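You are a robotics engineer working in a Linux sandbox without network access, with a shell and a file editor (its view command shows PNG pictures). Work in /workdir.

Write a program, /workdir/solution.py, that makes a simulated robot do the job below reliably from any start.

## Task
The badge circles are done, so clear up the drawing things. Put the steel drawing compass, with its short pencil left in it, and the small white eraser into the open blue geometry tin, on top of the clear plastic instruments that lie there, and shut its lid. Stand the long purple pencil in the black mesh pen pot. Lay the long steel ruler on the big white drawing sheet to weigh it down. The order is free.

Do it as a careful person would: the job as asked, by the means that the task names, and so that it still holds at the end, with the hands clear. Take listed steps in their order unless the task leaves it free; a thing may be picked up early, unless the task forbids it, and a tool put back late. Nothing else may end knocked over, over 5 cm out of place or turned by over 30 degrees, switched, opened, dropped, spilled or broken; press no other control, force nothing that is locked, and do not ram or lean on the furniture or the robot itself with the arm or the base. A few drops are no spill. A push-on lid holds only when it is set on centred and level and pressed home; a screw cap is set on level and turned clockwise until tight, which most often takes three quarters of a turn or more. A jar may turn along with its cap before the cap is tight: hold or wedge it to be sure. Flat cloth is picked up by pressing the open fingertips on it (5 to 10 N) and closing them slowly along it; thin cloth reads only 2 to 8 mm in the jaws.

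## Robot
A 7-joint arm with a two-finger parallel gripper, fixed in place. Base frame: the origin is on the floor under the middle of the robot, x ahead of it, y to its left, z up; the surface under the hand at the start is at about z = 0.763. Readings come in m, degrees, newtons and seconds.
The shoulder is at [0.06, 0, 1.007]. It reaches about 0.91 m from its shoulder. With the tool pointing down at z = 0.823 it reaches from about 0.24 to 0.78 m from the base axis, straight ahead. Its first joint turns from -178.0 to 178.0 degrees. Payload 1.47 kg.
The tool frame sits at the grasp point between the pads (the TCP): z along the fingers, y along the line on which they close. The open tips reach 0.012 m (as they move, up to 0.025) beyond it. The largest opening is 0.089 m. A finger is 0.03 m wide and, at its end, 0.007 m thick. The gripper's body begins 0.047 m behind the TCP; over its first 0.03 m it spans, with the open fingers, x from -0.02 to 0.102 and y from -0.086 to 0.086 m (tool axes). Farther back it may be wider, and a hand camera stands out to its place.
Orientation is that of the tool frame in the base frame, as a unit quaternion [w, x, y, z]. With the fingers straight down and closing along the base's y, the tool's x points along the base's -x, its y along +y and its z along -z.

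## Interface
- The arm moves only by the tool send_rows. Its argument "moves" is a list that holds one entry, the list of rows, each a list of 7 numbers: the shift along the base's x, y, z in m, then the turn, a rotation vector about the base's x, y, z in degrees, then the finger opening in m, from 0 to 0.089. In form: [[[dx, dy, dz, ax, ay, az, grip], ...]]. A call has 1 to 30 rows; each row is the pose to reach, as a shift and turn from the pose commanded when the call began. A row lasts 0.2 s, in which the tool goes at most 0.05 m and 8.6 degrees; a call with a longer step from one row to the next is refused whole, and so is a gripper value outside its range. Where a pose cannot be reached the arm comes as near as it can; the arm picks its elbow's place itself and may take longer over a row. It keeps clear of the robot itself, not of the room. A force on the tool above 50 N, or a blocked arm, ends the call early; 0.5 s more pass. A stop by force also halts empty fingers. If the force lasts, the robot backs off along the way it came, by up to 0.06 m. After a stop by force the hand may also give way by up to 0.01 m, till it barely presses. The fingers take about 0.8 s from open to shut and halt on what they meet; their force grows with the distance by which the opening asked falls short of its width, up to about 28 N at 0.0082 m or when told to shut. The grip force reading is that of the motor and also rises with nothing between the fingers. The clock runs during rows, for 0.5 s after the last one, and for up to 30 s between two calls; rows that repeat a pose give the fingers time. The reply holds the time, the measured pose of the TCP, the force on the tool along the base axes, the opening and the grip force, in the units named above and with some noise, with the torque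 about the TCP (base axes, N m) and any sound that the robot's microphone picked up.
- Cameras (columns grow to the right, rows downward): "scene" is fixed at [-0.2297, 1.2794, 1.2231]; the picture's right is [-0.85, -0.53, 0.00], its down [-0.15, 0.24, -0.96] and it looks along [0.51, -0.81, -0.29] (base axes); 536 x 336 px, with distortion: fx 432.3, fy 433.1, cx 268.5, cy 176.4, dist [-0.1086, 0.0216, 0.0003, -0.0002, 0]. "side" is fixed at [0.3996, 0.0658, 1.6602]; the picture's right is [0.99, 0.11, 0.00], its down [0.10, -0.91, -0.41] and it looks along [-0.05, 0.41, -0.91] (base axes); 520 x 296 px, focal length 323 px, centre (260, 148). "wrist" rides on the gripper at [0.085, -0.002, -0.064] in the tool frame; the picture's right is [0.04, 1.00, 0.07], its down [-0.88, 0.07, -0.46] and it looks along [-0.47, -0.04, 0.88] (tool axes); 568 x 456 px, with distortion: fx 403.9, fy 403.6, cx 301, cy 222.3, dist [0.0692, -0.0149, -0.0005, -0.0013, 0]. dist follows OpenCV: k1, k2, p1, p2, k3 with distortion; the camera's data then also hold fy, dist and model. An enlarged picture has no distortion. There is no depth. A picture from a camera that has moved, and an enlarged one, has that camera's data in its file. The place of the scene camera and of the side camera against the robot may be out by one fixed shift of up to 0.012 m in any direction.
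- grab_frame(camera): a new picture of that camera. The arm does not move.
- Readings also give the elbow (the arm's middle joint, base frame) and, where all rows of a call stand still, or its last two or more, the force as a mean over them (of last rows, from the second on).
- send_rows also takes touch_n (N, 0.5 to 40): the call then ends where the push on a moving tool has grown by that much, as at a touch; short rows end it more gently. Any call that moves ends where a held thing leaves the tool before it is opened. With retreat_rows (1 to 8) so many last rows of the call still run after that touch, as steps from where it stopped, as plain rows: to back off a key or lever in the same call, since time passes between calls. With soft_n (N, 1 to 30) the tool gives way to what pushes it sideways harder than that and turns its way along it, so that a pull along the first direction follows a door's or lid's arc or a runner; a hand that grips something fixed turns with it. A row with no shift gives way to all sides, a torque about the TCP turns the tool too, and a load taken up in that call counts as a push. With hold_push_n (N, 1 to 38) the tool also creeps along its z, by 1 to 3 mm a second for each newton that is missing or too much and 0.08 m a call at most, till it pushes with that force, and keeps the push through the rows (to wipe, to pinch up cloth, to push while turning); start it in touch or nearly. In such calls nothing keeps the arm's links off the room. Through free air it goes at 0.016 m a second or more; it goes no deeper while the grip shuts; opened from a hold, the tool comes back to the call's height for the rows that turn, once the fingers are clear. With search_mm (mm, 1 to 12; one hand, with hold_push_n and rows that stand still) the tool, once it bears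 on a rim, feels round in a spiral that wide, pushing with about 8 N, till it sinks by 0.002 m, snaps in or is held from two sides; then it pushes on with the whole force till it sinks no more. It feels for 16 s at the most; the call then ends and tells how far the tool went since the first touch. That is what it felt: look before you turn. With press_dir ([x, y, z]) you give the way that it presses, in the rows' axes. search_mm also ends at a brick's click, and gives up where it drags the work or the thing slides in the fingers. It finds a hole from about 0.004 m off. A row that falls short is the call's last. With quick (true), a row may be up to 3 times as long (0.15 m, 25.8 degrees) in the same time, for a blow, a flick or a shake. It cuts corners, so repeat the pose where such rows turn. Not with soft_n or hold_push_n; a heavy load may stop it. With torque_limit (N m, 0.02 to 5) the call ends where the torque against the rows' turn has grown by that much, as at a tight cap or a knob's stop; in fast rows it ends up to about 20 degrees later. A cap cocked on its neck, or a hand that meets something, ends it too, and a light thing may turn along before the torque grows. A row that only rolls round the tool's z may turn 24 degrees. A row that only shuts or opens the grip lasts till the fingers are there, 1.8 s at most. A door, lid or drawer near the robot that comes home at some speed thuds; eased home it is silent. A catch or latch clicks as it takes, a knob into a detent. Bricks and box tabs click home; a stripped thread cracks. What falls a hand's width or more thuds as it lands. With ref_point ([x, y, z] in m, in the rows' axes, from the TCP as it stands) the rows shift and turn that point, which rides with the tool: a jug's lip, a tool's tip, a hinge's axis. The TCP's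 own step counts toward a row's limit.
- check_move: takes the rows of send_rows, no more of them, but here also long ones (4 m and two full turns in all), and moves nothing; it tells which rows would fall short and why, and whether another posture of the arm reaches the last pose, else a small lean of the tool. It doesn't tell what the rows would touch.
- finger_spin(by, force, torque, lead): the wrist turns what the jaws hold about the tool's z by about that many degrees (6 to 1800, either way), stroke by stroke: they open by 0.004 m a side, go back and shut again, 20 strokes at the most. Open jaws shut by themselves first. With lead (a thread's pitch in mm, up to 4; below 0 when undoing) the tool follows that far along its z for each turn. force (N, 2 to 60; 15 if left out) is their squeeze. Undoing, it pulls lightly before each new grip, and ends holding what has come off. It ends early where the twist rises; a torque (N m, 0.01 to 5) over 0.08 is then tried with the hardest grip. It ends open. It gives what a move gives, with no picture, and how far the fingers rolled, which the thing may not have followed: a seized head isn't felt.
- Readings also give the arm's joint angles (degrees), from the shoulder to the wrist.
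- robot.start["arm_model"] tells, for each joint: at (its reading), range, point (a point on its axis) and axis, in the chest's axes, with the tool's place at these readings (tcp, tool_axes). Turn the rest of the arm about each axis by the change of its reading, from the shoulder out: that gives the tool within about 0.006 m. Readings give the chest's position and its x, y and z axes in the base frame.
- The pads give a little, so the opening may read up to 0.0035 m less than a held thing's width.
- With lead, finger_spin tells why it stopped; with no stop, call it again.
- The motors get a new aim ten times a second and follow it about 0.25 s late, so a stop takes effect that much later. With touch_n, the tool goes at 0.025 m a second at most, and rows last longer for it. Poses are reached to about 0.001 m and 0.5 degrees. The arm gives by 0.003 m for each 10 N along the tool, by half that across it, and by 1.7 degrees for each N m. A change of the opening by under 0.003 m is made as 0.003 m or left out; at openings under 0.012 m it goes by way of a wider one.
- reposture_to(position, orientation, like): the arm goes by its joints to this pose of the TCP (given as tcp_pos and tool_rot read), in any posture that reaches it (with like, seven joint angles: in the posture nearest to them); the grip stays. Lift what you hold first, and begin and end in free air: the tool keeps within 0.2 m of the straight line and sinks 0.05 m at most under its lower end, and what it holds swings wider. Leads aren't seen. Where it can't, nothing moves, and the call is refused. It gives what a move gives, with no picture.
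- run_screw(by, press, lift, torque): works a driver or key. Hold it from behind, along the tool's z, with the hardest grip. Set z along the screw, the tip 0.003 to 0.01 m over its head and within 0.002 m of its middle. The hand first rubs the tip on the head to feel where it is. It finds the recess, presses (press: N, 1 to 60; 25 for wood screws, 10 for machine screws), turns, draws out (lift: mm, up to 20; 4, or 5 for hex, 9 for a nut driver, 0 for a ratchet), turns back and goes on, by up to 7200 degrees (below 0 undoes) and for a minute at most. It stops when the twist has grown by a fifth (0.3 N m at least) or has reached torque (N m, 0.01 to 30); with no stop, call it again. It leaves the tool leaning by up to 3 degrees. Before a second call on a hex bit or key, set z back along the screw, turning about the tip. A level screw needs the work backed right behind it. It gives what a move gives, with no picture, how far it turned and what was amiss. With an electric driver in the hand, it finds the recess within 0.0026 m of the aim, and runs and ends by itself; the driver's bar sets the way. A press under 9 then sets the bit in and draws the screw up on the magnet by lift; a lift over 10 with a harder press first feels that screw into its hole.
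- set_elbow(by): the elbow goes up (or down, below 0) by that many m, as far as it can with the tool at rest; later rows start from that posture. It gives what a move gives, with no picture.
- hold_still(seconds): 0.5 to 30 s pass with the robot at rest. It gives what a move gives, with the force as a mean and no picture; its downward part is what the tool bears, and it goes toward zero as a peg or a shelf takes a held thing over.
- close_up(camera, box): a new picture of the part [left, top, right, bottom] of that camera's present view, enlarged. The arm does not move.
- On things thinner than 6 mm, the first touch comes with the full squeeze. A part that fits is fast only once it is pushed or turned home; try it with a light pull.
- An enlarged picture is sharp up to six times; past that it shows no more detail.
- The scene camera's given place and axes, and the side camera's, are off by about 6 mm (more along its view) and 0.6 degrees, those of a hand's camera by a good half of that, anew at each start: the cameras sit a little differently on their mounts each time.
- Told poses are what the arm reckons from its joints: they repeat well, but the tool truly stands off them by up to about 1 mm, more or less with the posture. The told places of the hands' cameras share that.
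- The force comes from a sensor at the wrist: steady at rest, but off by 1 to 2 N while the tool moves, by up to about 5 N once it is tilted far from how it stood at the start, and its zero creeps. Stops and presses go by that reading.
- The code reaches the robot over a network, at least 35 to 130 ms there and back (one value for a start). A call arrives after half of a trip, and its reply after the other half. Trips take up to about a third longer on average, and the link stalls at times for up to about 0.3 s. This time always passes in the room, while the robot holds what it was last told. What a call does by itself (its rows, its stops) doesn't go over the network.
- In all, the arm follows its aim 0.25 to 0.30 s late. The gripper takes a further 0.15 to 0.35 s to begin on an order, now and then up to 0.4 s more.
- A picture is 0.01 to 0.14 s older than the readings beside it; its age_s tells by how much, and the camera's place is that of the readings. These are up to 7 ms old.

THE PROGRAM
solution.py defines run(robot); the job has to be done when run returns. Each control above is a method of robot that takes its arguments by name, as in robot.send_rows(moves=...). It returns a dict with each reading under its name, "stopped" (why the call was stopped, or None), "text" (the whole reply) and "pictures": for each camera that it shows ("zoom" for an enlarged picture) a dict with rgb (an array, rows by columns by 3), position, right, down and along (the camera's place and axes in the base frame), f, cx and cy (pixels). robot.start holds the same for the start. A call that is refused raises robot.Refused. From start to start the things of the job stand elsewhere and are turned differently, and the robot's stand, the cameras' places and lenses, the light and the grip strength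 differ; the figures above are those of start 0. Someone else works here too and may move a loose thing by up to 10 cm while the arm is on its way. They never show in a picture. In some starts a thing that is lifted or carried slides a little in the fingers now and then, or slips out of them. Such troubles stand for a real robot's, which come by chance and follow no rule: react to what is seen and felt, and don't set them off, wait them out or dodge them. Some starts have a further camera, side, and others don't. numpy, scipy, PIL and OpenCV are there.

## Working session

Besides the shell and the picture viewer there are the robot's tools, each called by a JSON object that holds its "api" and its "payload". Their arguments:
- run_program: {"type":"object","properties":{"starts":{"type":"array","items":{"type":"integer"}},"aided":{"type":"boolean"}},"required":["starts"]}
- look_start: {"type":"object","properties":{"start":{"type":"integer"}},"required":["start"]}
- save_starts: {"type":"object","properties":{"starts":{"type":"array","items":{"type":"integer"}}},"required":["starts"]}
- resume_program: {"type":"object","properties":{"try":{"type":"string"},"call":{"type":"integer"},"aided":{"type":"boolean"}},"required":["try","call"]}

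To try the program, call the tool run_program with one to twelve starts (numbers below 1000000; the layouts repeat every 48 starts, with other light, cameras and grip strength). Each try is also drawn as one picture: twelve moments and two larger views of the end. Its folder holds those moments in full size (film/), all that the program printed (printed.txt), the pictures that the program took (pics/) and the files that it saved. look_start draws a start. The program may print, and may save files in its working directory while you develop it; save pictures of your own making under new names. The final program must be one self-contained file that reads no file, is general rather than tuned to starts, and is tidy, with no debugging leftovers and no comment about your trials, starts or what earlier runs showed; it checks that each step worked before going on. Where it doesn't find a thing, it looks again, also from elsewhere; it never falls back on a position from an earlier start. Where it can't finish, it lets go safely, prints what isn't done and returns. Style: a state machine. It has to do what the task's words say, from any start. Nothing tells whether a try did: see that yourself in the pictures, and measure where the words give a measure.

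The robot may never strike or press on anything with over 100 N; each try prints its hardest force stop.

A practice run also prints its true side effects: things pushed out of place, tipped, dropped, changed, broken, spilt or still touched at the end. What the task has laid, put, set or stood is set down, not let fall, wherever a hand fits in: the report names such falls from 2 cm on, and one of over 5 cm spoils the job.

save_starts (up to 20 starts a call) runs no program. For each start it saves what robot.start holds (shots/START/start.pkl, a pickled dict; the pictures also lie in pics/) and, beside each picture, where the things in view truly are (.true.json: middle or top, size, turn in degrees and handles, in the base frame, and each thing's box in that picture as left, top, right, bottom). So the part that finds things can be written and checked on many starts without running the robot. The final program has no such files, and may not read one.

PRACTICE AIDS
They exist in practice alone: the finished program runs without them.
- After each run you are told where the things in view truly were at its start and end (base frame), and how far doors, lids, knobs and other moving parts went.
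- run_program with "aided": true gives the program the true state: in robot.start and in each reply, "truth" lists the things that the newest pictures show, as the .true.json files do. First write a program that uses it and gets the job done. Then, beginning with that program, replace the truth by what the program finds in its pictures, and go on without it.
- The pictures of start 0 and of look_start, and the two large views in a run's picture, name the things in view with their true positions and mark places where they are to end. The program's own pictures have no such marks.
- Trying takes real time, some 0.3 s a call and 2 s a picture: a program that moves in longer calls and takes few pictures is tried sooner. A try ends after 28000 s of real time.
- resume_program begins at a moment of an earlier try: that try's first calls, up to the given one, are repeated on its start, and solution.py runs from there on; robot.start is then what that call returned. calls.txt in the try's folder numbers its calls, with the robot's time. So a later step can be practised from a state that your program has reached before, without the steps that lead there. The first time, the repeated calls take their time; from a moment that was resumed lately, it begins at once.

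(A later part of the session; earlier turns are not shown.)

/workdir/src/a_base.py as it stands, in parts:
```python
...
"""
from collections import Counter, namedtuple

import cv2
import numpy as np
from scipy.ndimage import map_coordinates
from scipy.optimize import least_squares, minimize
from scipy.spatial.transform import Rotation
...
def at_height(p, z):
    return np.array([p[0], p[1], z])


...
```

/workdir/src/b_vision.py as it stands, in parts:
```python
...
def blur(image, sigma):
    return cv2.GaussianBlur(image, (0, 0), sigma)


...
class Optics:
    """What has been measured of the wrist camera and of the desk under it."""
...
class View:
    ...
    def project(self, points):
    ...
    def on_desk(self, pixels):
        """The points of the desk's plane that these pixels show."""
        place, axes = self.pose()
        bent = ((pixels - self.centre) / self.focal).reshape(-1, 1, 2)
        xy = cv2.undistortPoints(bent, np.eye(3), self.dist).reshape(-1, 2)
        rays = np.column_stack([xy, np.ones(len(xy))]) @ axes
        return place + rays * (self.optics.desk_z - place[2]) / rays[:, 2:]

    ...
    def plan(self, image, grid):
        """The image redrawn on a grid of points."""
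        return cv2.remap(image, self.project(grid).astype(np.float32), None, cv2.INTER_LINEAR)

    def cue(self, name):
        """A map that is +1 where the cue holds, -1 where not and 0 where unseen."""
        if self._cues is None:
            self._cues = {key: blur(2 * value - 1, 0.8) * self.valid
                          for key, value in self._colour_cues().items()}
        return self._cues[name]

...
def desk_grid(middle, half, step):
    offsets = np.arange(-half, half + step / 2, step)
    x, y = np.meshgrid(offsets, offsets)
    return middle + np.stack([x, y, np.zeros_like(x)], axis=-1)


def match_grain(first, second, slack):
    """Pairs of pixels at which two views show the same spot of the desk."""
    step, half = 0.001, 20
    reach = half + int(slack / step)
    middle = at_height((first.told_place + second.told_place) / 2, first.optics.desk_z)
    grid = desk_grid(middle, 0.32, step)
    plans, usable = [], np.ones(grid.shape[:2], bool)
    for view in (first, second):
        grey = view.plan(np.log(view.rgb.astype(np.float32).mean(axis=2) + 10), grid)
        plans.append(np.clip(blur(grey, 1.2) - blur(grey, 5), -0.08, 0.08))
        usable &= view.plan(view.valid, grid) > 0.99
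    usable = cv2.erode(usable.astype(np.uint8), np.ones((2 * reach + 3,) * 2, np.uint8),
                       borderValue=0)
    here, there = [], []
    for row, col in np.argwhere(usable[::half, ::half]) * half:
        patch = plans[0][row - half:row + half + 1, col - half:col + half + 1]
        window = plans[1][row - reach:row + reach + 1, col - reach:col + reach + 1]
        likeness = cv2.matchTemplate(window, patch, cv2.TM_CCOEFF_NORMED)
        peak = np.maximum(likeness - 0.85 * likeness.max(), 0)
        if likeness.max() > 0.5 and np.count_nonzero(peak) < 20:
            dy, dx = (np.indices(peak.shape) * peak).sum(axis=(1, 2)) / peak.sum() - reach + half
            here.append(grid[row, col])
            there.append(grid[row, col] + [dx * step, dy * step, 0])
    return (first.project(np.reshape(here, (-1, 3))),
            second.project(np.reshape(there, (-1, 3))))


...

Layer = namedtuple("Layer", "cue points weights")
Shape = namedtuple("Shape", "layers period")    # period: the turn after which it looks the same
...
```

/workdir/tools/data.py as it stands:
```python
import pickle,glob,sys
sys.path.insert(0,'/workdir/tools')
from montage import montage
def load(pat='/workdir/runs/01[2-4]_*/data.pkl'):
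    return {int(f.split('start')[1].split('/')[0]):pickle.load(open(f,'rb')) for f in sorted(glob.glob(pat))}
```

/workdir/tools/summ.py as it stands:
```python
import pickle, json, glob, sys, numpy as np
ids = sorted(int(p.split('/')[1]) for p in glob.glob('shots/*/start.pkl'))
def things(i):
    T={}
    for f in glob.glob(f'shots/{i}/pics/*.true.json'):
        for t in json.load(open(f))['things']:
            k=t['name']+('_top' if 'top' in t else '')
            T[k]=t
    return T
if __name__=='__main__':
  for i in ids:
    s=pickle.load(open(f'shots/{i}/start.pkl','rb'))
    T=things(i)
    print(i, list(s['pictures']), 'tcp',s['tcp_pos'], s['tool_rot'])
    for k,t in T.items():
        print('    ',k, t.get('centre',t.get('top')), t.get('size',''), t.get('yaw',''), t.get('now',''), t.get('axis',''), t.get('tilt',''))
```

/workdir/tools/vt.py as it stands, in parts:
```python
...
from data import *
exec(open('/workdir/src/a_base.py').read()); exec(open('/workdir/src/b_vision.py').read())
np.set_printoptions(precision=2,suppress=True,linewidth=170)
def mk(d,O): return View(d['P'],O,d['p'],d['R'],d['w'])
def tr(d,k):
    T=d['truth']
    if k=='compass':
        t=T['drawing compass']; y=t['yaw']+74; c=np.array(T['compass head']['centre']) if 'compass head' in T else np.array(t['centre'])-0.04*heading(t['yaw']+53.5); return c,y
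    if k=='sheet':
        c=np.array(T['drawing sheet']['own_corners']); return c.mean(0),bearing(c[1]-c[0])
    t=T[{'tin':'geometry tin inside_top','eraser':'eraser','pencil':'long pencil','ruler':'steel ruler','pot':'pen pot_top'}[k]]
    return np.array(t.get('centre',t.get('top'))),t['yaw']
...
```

View /workdir/start0/pics/000_side.png

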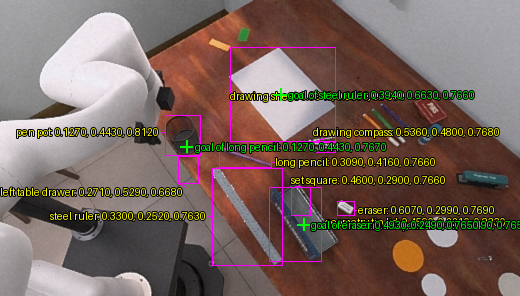

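```bash
cd /workdir && cat tools/montage.py tools/layout.py && python3 - <<'E'
import sys; sys.path.insert(0,'tools')
from data import *
import cv2, numpy as np
D=load()
for s in (7,3):
    ims=[d['P']['rgb'][...,::-1] for d in D[s][:6]]
    cv2.imwrite(f'tmp/m{s}.png',np.vstack([np.hstack(ims[:3]),np.hstack(ims[3:])]))
E
```

```text
import cv2, sys, numpy as np
def montage(paths, cols, out, scale=1.0, labels=None):
    ims=[cv2.imread(p) if isinstance(p,str) else p for p in paths]
    ims=[i if i is not None else np.zeros((8,8,3),np.uint8) for i in ims]
    ims=[cv2.resize(i,None,fx=scale,fy=scale,interpolation=cv2.INTER_AREA if scale<1 else cv2.INTER_CUBIC) for i in ims]
    h=max(i.shape[0] for i in ims); w=max(i.shape[1] for i in ims)
    rows=(len(ims)+cols-1)//cols
    M=np.zeros((rows*h,cols*w,3),np.uint8)
    for k,i in enumerate(ims):
        r,c=divmod(k,cols)
        M[r*h:r*h+i.shape[0],c*w:c*w+i.shape[1]]=i
        if labels: cv2.putText(M,str(labels[k]),(c*w+3,r*h+14),0,0.5,(0,255,255),1)
    cv2.imwrite(out,M)
if __name__=='__main__':
    montage(sys.argv[4:],int(sys.argv[2]),sys.argv[1],float(sys.argv[3]),[p[-22:] for p in sys.argv[4:]])
import sys; sys.path.insert(0,'tools')
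from summ import *
for i in ids:
    s=pickle.load(open(f'shots/{i}/start.pkl','rb'))
    T=things(i)
    g=lambda k:(T[k].get('centre',T[k].get('top'))[:2],T[k].get('yaw')) if k in T else None
    dr=[T[k]['axis'][:2] for k in T if 'drawer' in k]
    print(i,len(s['pictures']),'z',T['drawing sheet']['top_z'],'tin',g('geometry tin inside_top'),'lid',T['geometry tin lid']['now'],'er',g('eraser'),'co',g('drawing compass'),'pe',g('long pencil'),'pot',g('pen pot'),'ru',g('steel ruler'),dr[:1])
```

View /workdir/tmp/m7.png

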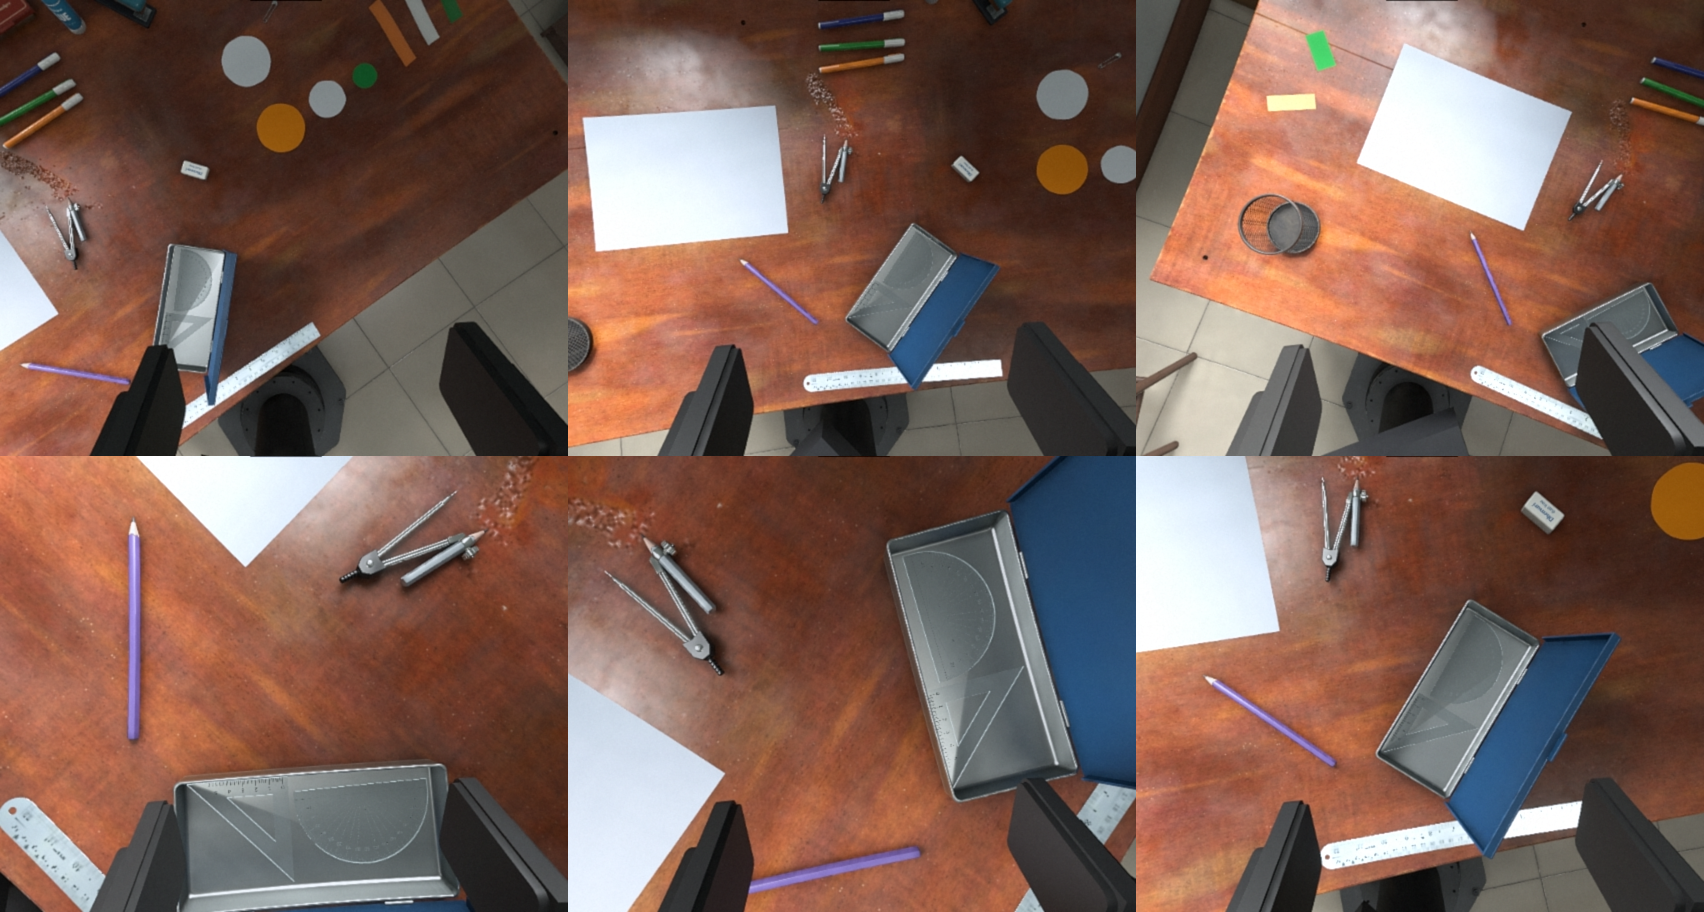

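```bash
cd /workdir && cat > tools/cal1.py <<'E'
from vt import *
import itertools
def match2(first, second, slack, half=24, dbg=None):
    step=0.001
    reach = half + int(slack / step)
    middle = at_height((first.told_place + second.told_place) / 2, first.optics.desk_z)
    grid = desk_grid(middle, 0.32, step)
    plans, usable = [], np.ones(grid.shape[:2], bool)
    for view in (first, second):
        grey = view.plan(np.log(view.rgb.astype(np.float32).mean(axis=2) + 10), grid)
        plans.append(np.clip(blur(grey, 1.2) - blur(grey, 4), -0.06, 0.06))
        usable &= view.plan(view.valid, grid) > 0.99
    wood=cv2.blur(first.plan(first.cue('not_wood'),grid),(2*half+1,)*2)<-0.3
    usable = cv2.erode(usable.astype(np.uint8), np.ones((2 * half + 11,) * 2, np.uint8), borderValue=0)&wood
    usable[:reach]=0; usable[-reach:]=0; usable[:,:reach]=0; usable[:,-reach:]=0
    out=[]
    for row, col in np.argwhere(usable[::half, ::half]) * half:
        patch = plans[0][row - half:row + half + 1, col - half:col + half + 1]
        window = plans[1][row - reach:row + reach + 1, col - reach:col + reach + 1]
        likeness = cv2.matchTemplate(window, patch, cv2.TM_CCOEFF_NORMED)
        peak = np.maximum(likeness - 0.85 * likeness.max(), 0)
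        dy, dx = (np.indices(peak.shape) * peak).sum(axis=(1, 2)) / peak.sum() - reach + half
        out.append((row,col,dx,dy,likeness.max(),np.count_nonzero(peak)))
    if dbg:
        im=np.hstack([np.dstack([(p/0.06*127+128).astype(np.uint8)]*3) for p in plans]).copy()
        for r,c,dx,dy,l,n in out: cv2.line(im,(c,r),(int(c+dx*2),int(r+dy*2)),(0,255,0) if l>.5 and n<20 else (255,0,0) if l>.5 else (0,0,255),1); cv2.circle(im,(c,r),2,(0,255,255))
        cv2.imwrite(dbg,im)
    return np.array(out)
if __name__=='__main__':
  for s,D in load().items():
    O=Optics(); O.desk_z=D[0]['zt']; V=[mk(d,O) for d in D[:5]]
    for i,j in ((0,1),(1,2),(1,3),(3,4)):
        m=match2(V[i],V[j],0.02,dbg=f'/workdir/tmp/c{s}_{i}{j}.png')
        print(s,i,j,len(m),np.percentile(m[:,4],[10,50,90]),np.percentile(m[:,5],[10,50,90]),np.median(m[:,2:4],0),np.median(abs(m[:,2:4]-np.median(m[:,2:4],0)),0), D[i]['P'].get('age_s'))
E
cd tools && python3 cal1.py; cd ..; python3 tools/montage.py tmp/m.png 1 1 tmp/c7_01.png tmp/c7_34.png
```

```text
1 0 1 203 [0.47 0.66 0.82] [ 6.  8. 16.] [-2.78 -1.  ] [0.42 0.5 ] 0.09
1 1 2 136 [0.48 0.74 0.88] [ 6.   8.  19.5] [-1.29 -3.03] [0.42 0.28] 0.098
1 1 3 80 [0.61 0.78 0.92] [ 6.   9.  16.1] [ 0.62 -4.  ] [0.21 0.2 ] 0.098
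1 3 4 65 [0.79 0.88 0.96] [ 4.4  7.  11.6] [0.59 2.8 ] [0.13 0.22] 0.075
10 0 1 272 [0.4  0.71 0.91] [ 7.  10.  35.9] [-0.7   1.79] [0.42 0.41] 0.019
10 1 2 175 [0.43 0.86 0.96] [ 8.  13.  81.6] [-1.74  1.16] [0.56 0.41] 0.019
10 1 3 94 [0.81 0.89 0.94] [ 6.   9.  15.4] [-1.54  0.09] [0.44 0.25] 0.019
10 3 4 66 [0.93 0.96 0.98] [ 5.  7. 11.] [ 1.   -1.87] [0.1  0.13] 0.041
3 0 1 142 [0.5  0.63 0.75] [ 5.   7.  25.8] [ 6.1  -0.14] [0.34 0.29] 0.052
3 1 2 140 [0.64 0.75 0.9 ] [ 6.   9.  42.7] [5.29 2.32] [0.27 0.17] 0.038
3 1 3 59 [0.57 0.8  0.92] [ 6.  9. 40.] [3.56 3.13] [0.53 0.38] 0.038
3 3 4 40 [0.63 0.85 0.94] [ 5.   7.  11.8] [-7.29 -1.49] [0.13 0.05] 0.045
5 0 1 165 [0.62 0.85 0.92] [ 6.   8.  18.6] [ 0.41 -1.17] [0.16 0.21] 0.023
5 1 2 133 [0.38 0.88 0.95] [ 6.   8.  18.8] [ 0.81 -0.96] [0.47 0.43] 0.035
5 1 3 78 [0.74 0.91 0.95] [ 5.   7.  24.3] [ 2.53 -1.56] [0.09 0.13] 0.035
5 3 4 59 [0.93 0.95 0.98] [ 5.   6.  21.6] [-2.76  2.49] [0.05 0.05] 0.025
7 0 1 251 [0.5  0.78 0.92] [ 6.  9. 23.] [0.12 3.03] [0.29 0.42] 0.032
7 1 2 186 [0.67 0.9  0.95] [ 7.   9.  25.5] [-1.56  3.23] [0.43 0.21] 0.026
7 1 3 99 [0.77 0.9  0.94] [ 6.   8.  48.8] [-0.64  2.5 ] [0.68 0.35] 0.026
7 3 4 64 [0.93 0.95 0.97] [ 5.   7.  12.7] [-2.36 -4.72] [0.11 0.11] 0.027
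8 0 1 133 [0.64 0.77 0.9 ] [ 6. 10. 65.] [ 0.96 -1.53] [0.79 0.88] 0.101
8 1 2 147 [0.44 0.78 0.89] [ 7.  8. 16.] [ 1.25 -1.22] [0.58 0.47] 0.075
8 1 3 67 [0.5  0.81 0.92] [ 5.   7.  29.2] [-1.64 -0.29] [0.36 0.35] 0.075
8 3 4 58 [0.86 0.88 0.95] [4.  6.  9.3] [1.51 2.49] [0.1 0.1] 0.075
```

View /workdir/tmp/m.png

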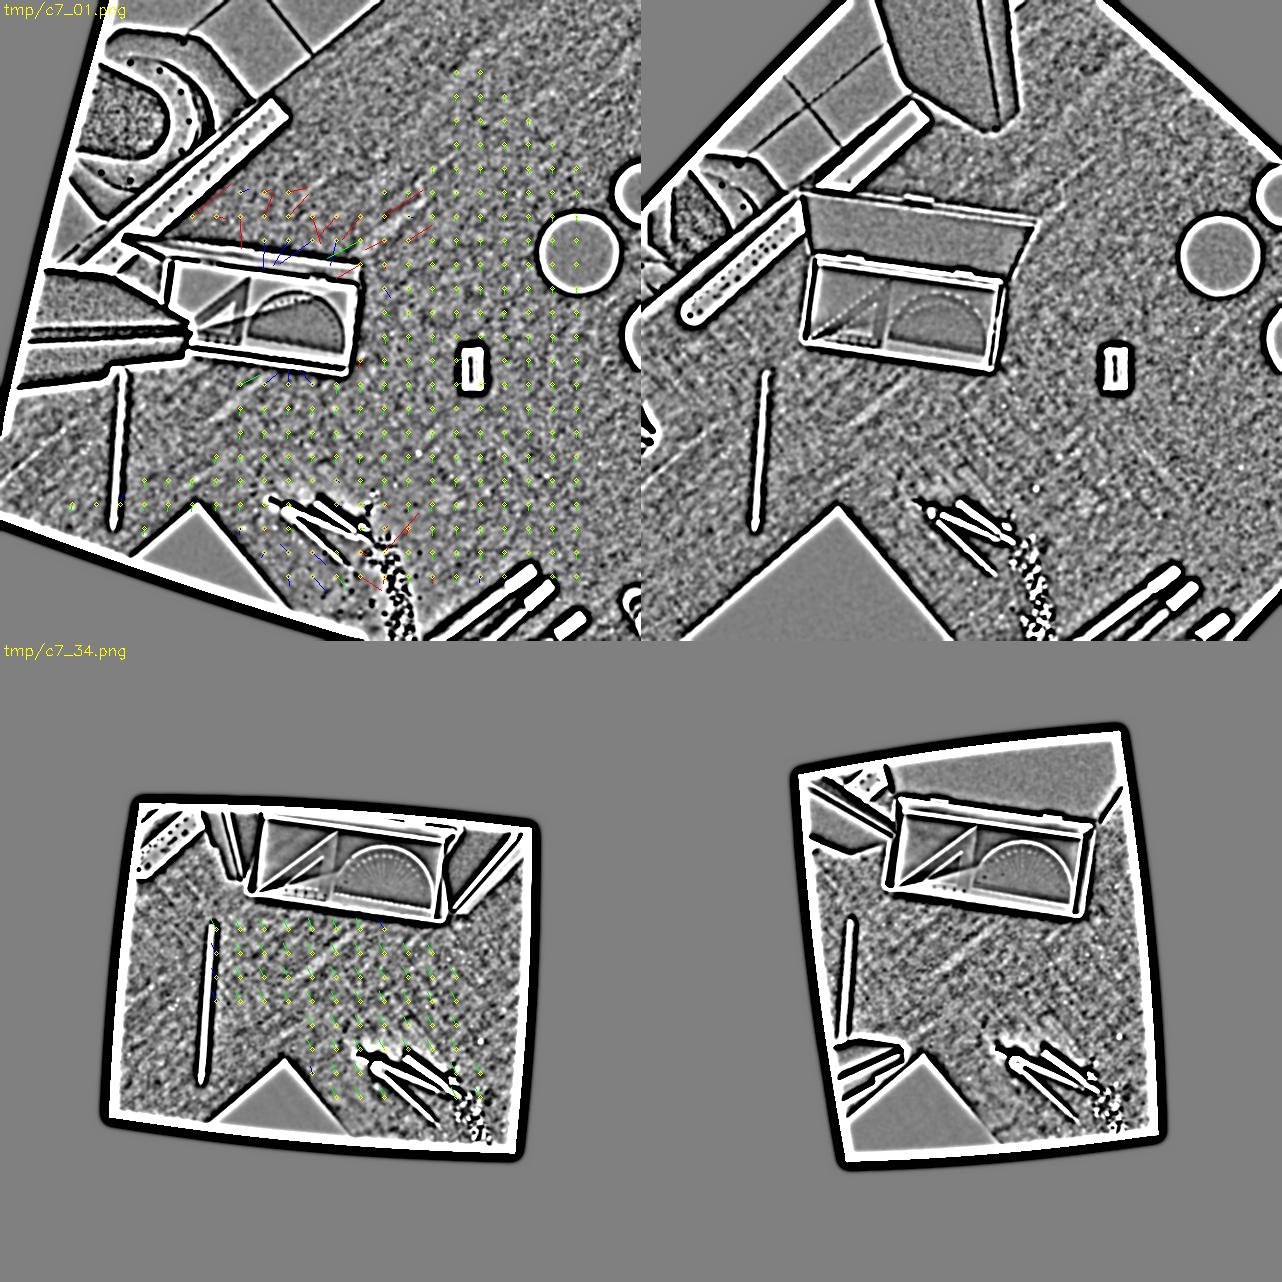

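```bash
cd /workdir && python3 - <<'E'
s=open('src/b_vision.py').read()
a=s.index('def match_grain'); b=s.index('Layer = namedtuple')
new='''def match_grain(first, second):
    """Pairs of pixels at which two views show the same spot of the desk's grain."""
    step, half, reach = 0.001, 24, 46
    middle = at_height((first.told_place + second.told_place) / 2, first.optics.desk_z)
    grid = desk_grid(middle, 0.32, step)
    plans, usable = [], np.zeros(grid.shape[:2], bool)
    usable[reach:-reach, reach:-reach] = True
    for view in (first, second):
        grey = view.plan(np.log(view.rgb.astype(np.float32).mean(axis=2) + 10), grid)
        plans.append(np.clip(blur(grey, 1.2) - blur(grey, 4), -0.06, 0.06))
        usable &= cv2.blur(view.plan(view.valid, grid), (2 * half + 11,) * 2) > 0.999
        usable &= cv2.blur(view.plan(view.cue("not_wood"), grid), (2 * half + 11,) * 2) < -0.8
    here, there = [], []
    for row, col in np.argwhere(usable[::half, ::half]) * half:
        patch = plans[0][row - half:row + half + 1, col - half:col + half + 1]
        window = plans[1][row - reach:row + reach + 1, col - reach:col + reach + 1]
        likeness = cv2.matchTemplate(window, patch, cv2.TM_CCOEFF_NORMED)
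        peak = np.maximum(likeness - 0.8 * likeness.max(), 0)
        if likeness.max() > 0.5 and np.count_nonzero(peak) < 25:
            dy, dx = (np.indices(peak.shape) * peak).sum(axis=(1, 2)) / peak.sum() - reach + half
            here.append(grid[row, col])
            there.append(grid[row, col] + [dx * step, dy * step, 0])
    return (first.project(np.reshape(here, (-1, 3))),
            second.project(np.reshape(there, (-1, 3))))


def calibrate(optics, views, height_doubt):
    """Corrects the camera's mount and the desk's height so that the views agree.

    Returns the number of spots on which they then agree."""
    pairs = [(i, j, *match_grain(views[i], views[j]))
             for i, j in combinations(range(len(views)), 2)]
    pairs = [pair for pair in pairs if len(pair[2])]
    if not pairs:
        return 0
    rough_z, noise = optics.desk_z, 0.0005
    doubt = np.array([0.003] * 3 + [0.006] * 3 + [height_doubt] + [0.0003] * 2 * len(views))

    def gaps(x):
        error = x * doubt
        optics.shift, optics.twist, optics.desk_z = error[:3], error[3:6], rough_z + error[6]
        arm = error[7:].reshape(-1, 2)
        return np.concatenate([(views[i].on_desk(here) - views[j].on_desk(there))[:, :2]
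                               + arm[i] - arm[j] for i, j, here, there in pairs]) / noise

    x, nudges = np.zeros(len(doubt)), np.eye(len(doubt))
    for tolerance in (16, 8, 4, 2, 1, 1):
        gap = gaps(x)
        slopes = np.array([(gaps(x + 0.1 * nudge) - gap).ravel() / 0.1 for nudge in nudges])
        weighted = slopes / np.repeat(1 + (gap ** 2).sum(axis=1) / tolerance ** 2, 2)
        x -= np.linalg.solve(weighted @ slopes.T + nudges, weighted @ gap.ravel() + x)
    return np.count_nonzero(np.linalg.norm(gaps(x), axis=1) < 2)


'''
open('src/b_vision.py','w').write(s[:a]+new+s[b:])
s=open('src/a_base.py').read()
s=s.replace("from collections import Counter, namedtuple\n","from collections import Counter, namedtuple\nfrom itertools import combinations\n").replace("import least_squares, minimize","import minimize")
open('src/a_base.py','w').write(s)
s=open('tools/vt.py').read().replace("t['yaw']+74","t['yaw']+71.5")
open('tools/vt.py','w').write(s)
E
cd tools && time python3 vt.py
```

```text
1 (np.int64(205), np.float64(2.4)) (np.int64(417), np.float64(0.1)) 447 [ 0.73 -1.38 -0.54] [ 0.15 -0.22  0.32] 5.0
   survey comp 1.6mm 0d s0.63/1.00 f0.00 | shee 1.6mm 0d s0.91/1.00 f0.23 | tin 1.6mm 1d s0.61/1.00 f0.50 | eras 1.2mm -1d s0.81/1.00 f0.61 | penc 5.7mm -0d s0.67/0.96 f0.00 | rule 0.9mm -0d s0.59/0.81 f0.38 | pot 1.1mm -0d s0.56/1.00 f0.28 34.8
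   close  tin 1.4mm 0d s0.69/1.00 | lid 88/88.8 | eras 0.7mm -0d s0.95/1.00 | comp 2.0mm -0d s0.76/1.00 | rule 0.9mm -0d s0.84/1.00 | pot 1.4mm -0d s0.67/1.00 | penc 5.8mm -0d s0.85/1.00 | penc 8.2mm -0d s0.89/0.99 | pot 1.4mm 0d s0.56/1.00 | pot 1.4mm -0d s0.63/1.00 37.3
10 (np.int64(272), np.float64(0.1)) (np.int64(533), np.float64(-1.1)) 603 [ 0.48  1.12 -2.1 ] [0.13 0.12 0.08] 4.5
   survey comp 0.4mm -0d s0.57/1.00 f0.00 | shee 0.6mm 0d s0.91/1.00 f0.00 | tin 0.9mm -0d s0.79/1.00 f0.47 | eras 0.8mm 0d s0.71/1.00 f0.62 | penc 9.0mm 0d s0.69/1.00 f0.00 | rule 1.6mm -0d s0.70/1.00 f0.41 | pot 0.8mm 0d s0.44/1.00 f0.28 34.1
   close  tin 0.7mm -0d s0.89/1.00 | lid 104/105.3 | eras 0.1mm 0d s0.92/1.00 | comp 1.8mm -0d s0.71/1.00 | rule 1.3mm -0d s0.83/1.00 | pot 0.9mm -0d s0.49/1.00 | penc 6.6mm 0d s0.84/1.00 | penc 1.5mm 0d s0.82/0.92 | pot 0.8mm 0d s0.45/1.00 | pot 1.0mm 0d s0.46/1.00 36.6
3 (np.int64(196), np.float64(5.7)) (np.int64(354), np.float64(3.5)) 357 [-3.42 -2.09  3.88] [-0.19  0.05 -0.6 ] 4.1
   survey comp 1.4mm -0d s0.66/1.00 f0.00 | shee 1.6mm -0d s0.63/0.69 f0.25 | tin 1.7mm 0d s0.67/1.00 f0.54 | eras 1.3mm -1d s0.85/1.00 f0.54 | penc 8.2mm 0d s0.79/1.00 f0.00 | rule 1.3mm 0d s0.81/1.00 f0.46 | pot 0.6mm 0d s0.56/1.00 f0.28 34.0
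   close  tin 0.9mm 0d s0.80/1.00 | lid 90/95.0 | eras 1.3mm -0d s0.96/1.00 | comp 2.0mm -0d s0.78/1.00 | rule 0.9mm 0d s0.89/1.00 | pot 0.3mm -0d s0.60/1.00 | penc 7.7mm 0d s0.91/1.00 | penc 0.7mm 0d s0.78/0.86 | pot 0.6mm -0d s0.52/1.00 | pot 0.5mm 0d s0.59/1.00 36.4
5 (np.int64(224), np.float64(3.3)) (np.int64(519), np.float64(0.0)) 511 [-0.67 -3.08  0.26] [ 0.13 -0.14 -0.03] 4.3
   survey comp 1.4mm -1d s0.61/1.00 f0.00 | shee 0.5mm -0d s0.69/0.76 f0.21 | tin 1.0mm -0d s0.60/1.00 f0.48 | eras 0.7mm 0d s0.84/1.00 f0.51 | penc 7.3mm -0d s0.78/1.00 f0.00 | rule 1.0mm 0d s0.78/1.00 f0.00 | pot 0.2mm 0d s0.53/1.00 f0.35 34.0
   close  tin 1.3mm -0d s0.85/1.00 | lid 87/88.1 | eras 0.3mm 0d s0.95/1.00 | comp 1.4mm -0d s0.72/1.00 | rule 0.8mm 0d s0.87/1.00 | pot 0.3mm 0d s0.56/1.00 | penc 7.9mm -0d s0.90/1.00 | penc 15.2mm -0d s0.89/0.96 | pot 0.3mm -0d s0.50/1.00 | pot 0.3mm 0d s0.53/1.00 36.5
7 (np.int64(339), np.float64(-2.1)) (np.int64(668), np.float64(-4.7)) 660 [-2.58  0.64 -4.87] [ 0.08  0.11 -0.  ] 4.7
   survey comp 1.1mm 0d s0.56/1.00 f0.00 | shee 2.7mm 0d s0.90/1.00 f0.24 | tin 1.5mm 0d s0.77/1.00 f0.49 | eras 1.9mm -1d s0.79/1.00 f0.56 | penc 8.9mm 0d s0.72/1.00 f0.00 | rule 0.8mm -1d s0.56/0.85 f0.00 | pot 1.3mm -0d s0.53/1.00 f0.29 34.7
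   close  tin 1.6mm 0d s0.87/1.00 | lid 105/105.6 | eras 1.4mm -1d s0.93/1.00 | comp 1.0mm 0d s0.72/1.00 | rule 1.2mm -1d s0.79/1.00 | pot 1.9mm -0d s0.66/1.00 | penc 9.0mm 0d s0.84/1.00 | penc 9.2mm 0d s0.88/1.00 | pot 2.0mm -0d s0.57/1.00 | pot 1.6mm 0d s0.59/1.00 37.2
8 (np.int64(201), np.float64(4.1)) (np.int64(438), np.float64(3.7)) 472 [ 4.02 -0.09  3.36] [-0.07  0.43  0.19] 4.2
   survey comp 0.3mm 1d s0.62/1.00 f0.27 | shee 1.9mm -0d s0.50/0.55 f0.00 | tin 0.9mm 0d s0.78/1.00 f0.50 | eras 0.9mm -1d s0.82/1.00 f0.60 | penc 8.7mm -0d s0.78/1.00 f0.43 | rule 1.1mm 0d s0.74/1.00 f0.19 | pot 0.9mm -0d s0.51/0.90 f0.28 33.9
   close  tin 1.2mm -0d s0.89/1.00 | lid 111/111.1 | eras 1.5mm -1d s0.95/1.00 | comp 0.9mm 0d s0.75/1.00 | rule 0.9mm 0d s0.87/1.00 | pot 1.0mm -0d s0.60/1.00 | penc 8.7mm 0d s0.92/1.00 | penc 6.5mm -0d s0.74/0.77 | pot 0.9mm 0d s0.52/1.00 | pot 0.8mm 0d s0.58/1.00 36.4
real	3m40.939s
user	3m35.235s
sys	0m1.819s
```

```bash
cd /workdir && cat exp/e4.py; echo ------; for r in 005 006 007 008 009; do echo "== $r"; cut -c1-210 runs/${r}_start29/printed.txt | head -24; done; echo; cat exp/e5.py; cat runs/010_start10/printed.txt | cut -c1-200 | head -50
```

```text
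def run(robot):
    A=Arm(robot); zt=0.769; n=unit([.75,.66,0]); e=np.cross(UP,n)
    look(A,T(A,'steel ruler')+n*0.05,0.3)
    for w,push,pitch,roll,dirn,mode in ((0.08,8,0,0,'n','hold'),(0.08,8,0,0,'u','pos'),(0.02,8,0,0,'-n','pos'),(0.02,20,0,0,'n','pos'),(0.02,3,0,0,'-u','pos'),(0.06,8,15,0,'-n','pos'),(0.06,8,15,0,'u','pos'),(0.0,8,0,0,'n','pos')):
        A.pic(); c=T(A,'steel ruler'); y0=A.truth['steel ruler']['yaw']; u=hd(y0); x=np.cross(UP,u); x=x if x@n>0 else -x
        R=tool(np.degrees(np.arctan2(x[1],x[0])),pitch,roll)
        p=c.copy(); p[2]=zt+0.006; p=p-R[:,2]*tip(w)+R[:,0]*0.015*np.sign(pitch)
        A.go(p+UP*0.02,R,g=w); A.go(p,R); A.go(p-UP*0.012,R,step=0.001,touch_n=3)
        print('case',w,push,pitch,roll,dirn,mode,'z',A.p[2]-p[2]+0.006,'tilt',A.R[:,2])
        d={'n':x,'-n':-x,'u':u,'-u':-u}[dirn]; kw={}
        if mode=='hold': kw=dict(hold_push_n=push); A.take(robot.send_rows(moves=[[[0,0,0,0,0,0,w]]*4],**kw))
        else:
            for k in range(3): A.take(robot.send_rows(moves=[[[0,0,-(push-A.f[2])*0.0002,0,0,0,w]]*2]))
        print('   pressed',A.p[2]-p[2]+0.006,A.f,A.o['wrist_torque'])
        for k in range(2):
            A.go(A.p+d*0.01,A.R,step=0.002,**kw); print('   ',A.f,A.o['wrist_torque'],'mu',np.hypot(*A.f[:2])/A.f[2])
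        A.go(A.p+UP*0.06,R); A.pic(); print('   moved',(T(A,'steel ruler')-c)@d,A.truth['steel ruler']['yaw']-y0)
------
== 005
Traceback (most recent call last):
  File "solution.py", line 62
    def run(robot):
    ^^^
IndentationError: expected an indented block after function definition on line 61
== 006
edge 0.3071166517958047 ruler 0.03613959668195588 0.16149349176042313
touch t 9.9 p [0.1099 0.3914 0.7849] err [0.0006 0.0002 0.0065] f [0.1 0.  0.9] w 0.0801 q [ 49.7   7.3  32.1 144.5  -7.4  29.5  44.2] stop stopped in row 9: the force on the tool changed by as much as was aske
top 0.7694687332335979 0.769
[0.1097 0.3927 0.7841] [-0.2 -0.4  6.5]
slid t 16.0 p [0.1534 0.4115 0.7841] err [-0.0002 -0.0015  0.    ] f [-0.8 -2.   7.5] w 0.0809 q [ 53.9  11.5  22.6 138.5  -8.2  31.5  91.7] stop 
  > steel ruler [0.157, 0.352, 0.769] 131.0 0 None
want [0.1445 0.3536 0.769 ] -98.65222278030633
would fall short: row 1 (row 1: joint 4 at its end (1 is at the shoulder); short by 0.049 m and 22.0 degrees; no clear posture reaches the last pose from here; it does with the tool turned by [-6.0, -5.0, -13.0
pre t 21.9 p [0.1655 0.271  0.927 ] err [-0.005   0.0265  0.0425] f [-0.3  0.1 -0.4] w 0.0497 q [118.  -67.2 -22.8 181.2 -80.4  70.1  32.9] stop 
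down t 22.9 p [0.1657 0.2706 0.9233] err [-0.0048  0.0261  0.1388] f [-0.1  0.3 -0.6] w 0.0497 q [133.4 -73.9 -35.2 181.  -87.9  86.3  35. ] stop 
in t 23.9 p [0.1673 0.2717 0.9196] err [-0.0409 -0.0056  0.1351] f [ 0.3 -0.2 -0.4] w 0.0497 q [134.4 -74.  -37.4 181.2 -90.1  87.3  35. ] stop 
shut t 30.7 p [0.1651 0.2776 0.9211] err [-0.0004  0.0011  0.0001] f [-0.1  0.2 -0.3] w 0.0 q [131.  -67.5 -33.4 180.8 -89.8  81.4  31.5] stop 
  > steel ruler [0.157, 0.352, 0.769] 131.0 0 None
lift t 32.1 p [0.1646 0.2797 0.9304] err [-0.0005  0.0021 -0.0207] f [ 0.2  0.3 -0.6] w 0.0 q [131.  -70.  -32.5 181.2 -90.2  82.1  26.4] stop 
  > steel ruler [0.157, 0.352, 0.769] 131.0 0 None
[0.04, -0.07, -0.02]
turned t 33.8 p [0.2011 0.3129 0.9803] err [-0.001   0.0002 -0.0001] f [0.2 0.3 0.1] w 0.0 q [138.1 -69.3 -46.1 152.3 -66.7  84.2 -11.3] stop 
  > steel ruler [0.157, 0.352, 0.769] 131.0 0 None
oversheet t 39.8 p [0.4768 0.5832 0.8338] err [0.0009 0.0002 0.0003] f [0.3 0.4 0.2] w 0.0 q [  64.    43.2  -13.2   86.6   31.2   29.8 -128.2] stop 
set t 44.5 p [0.4762 0.5836 0.7935] err [0.0003 0.0006 0.005 ] f [-0.1  0.3  0.9] w 0.0 q [  63.6   47.5  -12.2   86.1   34.8   26.3 -131.9] stop stopped in row 16: the force on the tool changed by as much as w
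  > steel ruler [0.157, 0.352, 0.769] 131.0 0 None
open1 t 47.0 p [0.4778 0.5898 0.7997] err [-0.0006 -0.0004 -0.0002] f [0.1 0.1 0.3] w 0.0161 q [  63.5   47.9  -12.3   84.2   33.9   27.8 -131.2] stop 
  > steel ruler [0.157, 0.352, 0.769] 131.0 0 None
open2 t 49.1 p [0.4747 0.5803 0.8074] err [ 0.0002 -0.0001 -0.0003] f [0.  0.4 0.2] w 0.0603 q [  64.3   45.4  -13.1   87.3   33.4   27.2 -130.2] stop 
== 007
None t 8.7 p [0.1504 0.3479 0.7849] err [-0.0006 -0.0001  0.0065] f [-0.1  0.1  0.6] w 0.0801 q [ 41.1   0.6  34.2 152.   -1.   27.1  32.3] stop stopped in row 9: the force on the tool changed by as much as was
case 0.08 8 0 0 n hold z 0.000468733233597857 tilt [ 0.0041  0.006  -1.    ]
   pressed -0.00013126676640218791 [-2.  -0.5  9.3] [-0.14, -0.01, -0.06]
None t 11.6 p [0.1514 0.3502 0.7854] err [-0.007  -0.0061  0.0011] f [-0.2  0.1  0.1] w 0.0801 q [ 41.    1.2  34.2 151.2  -1.5  27.8  32.7] stop stopped in row 1: the held thing left the tool; the commanded po
    [-0.2  0.1  0.1] [0.0, -0.03, 0.0] mu 2.23606797749979
    [-1.6 -0.1  9.1] [-0.02, 0.11, 0.0] mu 0.17616724771298242
None t 14.8 p [0.1576 0.357  0.84  ] err [-0.0011 -0.0017 -0.0041] f [-0.2 -0.3  0. ] w 0.0796 q [ 41.1  -7.8  34.  147.3   6.9  39.6  25.6] stop stopped in row 2: the held thing left the tool; the commanded po
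   moved 0.011361348226140504 -1.0
None t 18.4 p [0.1612 0.3542 0.7851] err [0.0002 0.0002 0.0067] f [-0.2 -0.2  0.4] w 0.0796 q [ 39.3   2.6  34.3 149.8  -3.   28.2  33.3] stop stopped in row 7: the force on the tool changed by as much as was a
case 0.08 8 0 0 u pos z 0.000668733233597835 tilt [-0.0019 -0.0007 -1.    ]
   pressed 0.00026873323359776803 [-1.3 -1.1  7.2] [0.02, 0.03, -0.05]
    [-0.2 -0.2  7.5] [-0.07, -0.05, -0.04] mu 0.03771236166328253
None t 25.5 p [0.1492 0.3686 0.7854] err [ 0.0015 -0.0005  0.0012] f [-0.3 -0.2  0.3] w 0.0796 q [ 40.9   4.7  34.9 147.5  -6.   29.   38.1] stop stopped in row 5: the held thing left the tool; the commanded po
    [-0.3 -0.2  0.3] [0.03, -0.05, 0.0] mu 1.2018504251546631
   moved 0.007116115649965023 0.0
None t 31.0 p [0.1575 0.3603 0.7945] err [0.0005 0.0003 0.0065] f [-0.1 -0.3  0.8] w 0.0203 q [ 39.2   1.3  35.5 148.9  -1.8  29.8  33.3] stop stopped in row 8: the force on the tool changed by as much as was a
case 0.02 8 0 0 -n pos z 0.0005090916605299204 tilt [ 0.003   0.0033 -1.    ]
   pressed 0.00030909166052994243 [-1.3 -2.8  8.7] [-0.09, 0.01, 0.01]
    [2.  1.6 5.5] [-0.06, 0.05, 0.01] mu 0.46568176272238904
    [1.3 2.  5.3] [-0.06, 0.02, 0.0] mu 0.4500702053538326
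   moved 0.01769157844179921 0.0
None t 42.4 p [0.1439 0.348  0.7946] err [-0.0001  0.      0.0066] f [ 0.1 -0.2  1.2] w 0.0203 q [ 39.5  -1.6  37.2 151.8   2.1  29.5  32.1] stop stopped in row 10: the force on the tool changed by as much as w
case 0.02 20 0 0 n pos z 0.0006090916605299094 tilt [ 0.  0. -1.]
   pressed 9.091660529975468e-06 [-2.3 -4.1 15.8] [-0.19, 0.1, 0.05]
== 008
edge 0.3071166517958047 ruler 0.03613959668195588 0.16149349176042313
touch t 9.6 p [0.1099 0.3913 0.792 ] err [0.0006 0.0001 0.0064] f [ 0.  -0.1  0.4] w 0.0499 q [ 49.5   5.9  32.6 144.4  -6.   30.8  43.3] stop stopped in row 8: the force on the tool changed by as much as was a
top 0.7693787115323085 0.769
[0.1097 0.3932 0.7916] [-2.8 -5.5 19.2] [-0.1865 -0.1524  0.02  ]
None t 13.6 p [0.1217 0.4003 0.7922] err [-0.0026  0.0005  0.0006] f [-0.4  0.   0.8] w 0.0499 q [ 50.5   7.6  30.  142.2  -6.9  31.4  58. ] stop stopped in row 6: the held thing left the tool; the commanded po
[-0.4  0.   0.8] [-0.0142  0.0264  0.    ] 0.0499
[-3.5 -2.1 13.8] [-0.1454 -0.1743 -0.0487] 0.0481
None t 17.1 p [0.1392 0.4099 0.7922] err [-0.0144 -0.0031  0.0006] f [-1.7 -0.4  4. ] w 0.0468 q [ 52.2   9.4  26.2 139.7  -7.6  31.9  78.1] stop stopped in row 3: the held thing left the tool; the commanded po
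[-1.7 -0.4  4. ] [-0.1436  0.0238  0.0102] 0.0468
  > steel ruler [0.164, 0.357, 0.769] 129.0 0 None
want [0.1445 0.3536 0.769 ] -98.65222278030633
== 009
edge 0.3071166517958047 ruler 0.03613959668195588 0.16149349176042313
touch t 9.7 p [0.1102 0.3913 0.7935] err [0.0009 0.0001 0.0062] f [ 0.1 -0.2  0.4] w 0.0 q [ 49.4   5.6  32.6 144.4  -5.5  30.9  42.7] stop stopped in row 9: the force on the tool changed by as much as was aske
top 0.7692413601349979 0.769
[0.1102 0.3921 0.7935] 44.04973708202651 [-0.4 -2.3  7.2] [-0.0153 -0.0706 -0.0197] 
[0.2918 0.4498 0.7937] -8.832314012662595 [-1.9  0.3  4.5] [-0.0007  0.0607 -0.0202] 
[0.1555 0.4134 0.7932] -9.061308361235561 [1.5 0.2 4.9] [0.0525 0.012  0.02  ] 
  > steel ruler [0.154, 0.355, 0.769] 91.0 0 None
want [0.1445 0.3536 0.769 ] -98.65222278030633
would fall short: row 1 (row 1: the arm would meet the robot's body; short by 0.035 m and 12.0 degrees; another posture of the arm reaches the last pose)
pre t 27.1 p [0.1045 0.2793 0.9149] err [0.0093 0.0153 0.0304] f [ 0.4 -0.1 -0.4] w 0.0497 q [175.2 -30.3 -53.7 151.5 -59.2  98.1  71.6] stop 
down t 27.9 p [0.1038 0.2782 0.9114] err [0.0086 0.0142 0.1269] f [ 0.  -0.1 -0.4] w 0.0497 q [175.4 -29.7 -54.1 151.6 -59.   97.4  71.4] stop 
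in t 33.2 p [0.1391 0.2676 0.8038] err [-0.0061  0.0028  0.0193] f [-0.1  0.6  1. ] w 0.0497 q [147.8   5.9 -36.1 157.3 -59.   63.6  71.2] stop 
shut t 40.5 p [0.1391 0.2673 0.8035] err [0. 0. 0.] f [ 0.   0.2 -0.8] w 0.0 q [132.5   6.6 -20.  156.5 -59.6  65.8  71.3] stop 
  > steel ruler [0.153, 0.355, 0.769] 95.0 0 None
lift t 42.7 p [0.1394 0.2667 0.8328] err [ 0.0003 -0.0006 -0.0007] f [ 0.2 -0.1 -0.8] w 0.0 q [132.2  -1.2 -19.2 157.8 -58.8  70.9  67.7] stop 
  > steel ruler [0.153, 0.355, 0.769] 95.0 0 None
[0.03, -0.11, 0.01]
turned t 44.3 p [0.1772 0.3001 0.8829] err [0.0003 0.0004 0.0001] f [-0.2  0.1  0.1] w 0.0 q [121.7 -30.4 -38.1 155.9 -51.7  60.   27.7] stop 
  > steel ruler [0.153, 0.355, 0.769] 95.0 0 None
oversheet t 48.4 p [0.4047 0.5229 0.8337] err [-0.0007  0.0002  0.0002] f [ 0.1 -0.1  0.1] w 0.0 q [ 91.9  35.6 -34.7 104.9  -2.4  30.6 -31.4] stop 
set t 53.2 p [0.4056 0.5229 0.7931] err [0.0002 0.0002 0.0046] f [-0.2 -0.1  1.1] w 0.0 q [ 91.   40.2 -33.6 106.   -0.1  24.6 -31.8] stop stopped in row 16: the force on the tool changed by as much as was aske
  > steel ruler [0.153, 0.355, 0.769] 95.0 0 None
open1 t 55.7 p [0.4123 0.5232 0.7993] err [-0.0003 -0.0006 -0.0005] f [0.2 0.2 0. ] w 0.0161 q [ 89.8  40.  -33.2 104.4  -0.1  26.6 -32.8] stop 
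  > steel ruler [0.153, 0.355, 0.769] 95.0 0 None

def run(robot):
    A=Arm(robot); zt=0.755; n=hd(45); e=np.cross(UP,n)
    look(A,n*0.42,0.4)
    for edge in (0.30,):
     for pitch in (30,40):
      for sg in (-1,1):
        for al in (40,55,70,90):
          line=''
          for e0 in np.arange(-0.4,0.41,0.1):
            if sg*(e0+0.04)>0.15: line+='  .   '; continue
            a=np.radians(al); m=-np.cos(a)*n-sg*np.sin(a)*e; u=-np.sin(a)*n+sg*np.cos(a)*e
            z=-m*np.cos(np.radians(pitch))-UP*np.sin(np.radians(pitch))
            far=n*(edge-0.025)+e*e0+UP*zt; g=far-z*0.025
            x=-u; R=np.column_stack([x,np.cross(z,x),z])
            R1=tool(np.degrees(np.arctan2(x[1],x[0])))
            rows=[A.rows(p,Q,0.04,9,360)[0] for p,Q in ((g+n*0.08+UP*0.08,R1),(g+m*0.035+UP*0.04,R),(g+m*0.035,R),(g,R))]
            t=robot.check_move(moves=[rows])['text']
            line+=(' OK   ' if 'every' in t else ' '+t.split('row')[1].strip(' s')[0]+('body' if 'body' in t else 'j'+t.split('joint ')[1][0]+'  ' if 'joint ' in t else '?   '))
            if '?' in line[-5:]: print(t)
          print(edge,pitch,sg,al,line)
0.3 30 -1 40   .     .     .    2j4   2body 2body OK    OK    2body
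0.3 30 -1 55   .     .     .    2body 2body OK    OK    OK    2body
0.3 30 -1 70   .     .     .    3body 3body OK    OK    OK    2body
would fall short: row 2, 3, 4 (row 2: the arm is stretched; short by 0.027 m and 17.0 degrees; no clear posture reaches the last pose from here; it does with the tool turned by [21.0, 21.0, 0.0] degre
0.3 30 -1 90   .     .     .    3body 4body OK    OK    OK    2?   
0.3 30 1 40  OK    OK    OK    OK    2j4   2j4    .     .     .   
0.3 30 1 55  OK    OK    OK    OK    OK    2j4    .     .     .   
0.3 30 1 70  OK    OK    OK    OK    OK    3body  .     .     .   
0.3 30 1 90  OK    OK    OK    OK    OK    3body  .     .     .   
0.3 40 -1 40   .     .     .    2j4   2body 2body OK    OK    OK   
0.3 40 -1 55   .     .     .    2j4   3body OK    OK    OK    OK   
0.3 40 -1 70   .     .     .    4body 3body OK    OK    OK    OK   
would fall short: row 2, 3 (row 2: the arm is stretched; short by 0.013 m and 7.0 degrees; another posture of the arm reaches the last pose)
0.3 40 -1 90   .     .     .    OK    4body OK    OK    OK    2?   
0.3 40 1 40  OK    OK    OK    OK    2j4   2j4    .     .     .   
0.3 40 1 55  OK    OK    OK    OK    4body 2body  .     .     .   
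0.3 40 1 70  OK    OK    OK    OK    OK    3body  .     .     .   
0.3 40 1 90  OK    OK    OK    OK    OK    4body  .     .     .   
```

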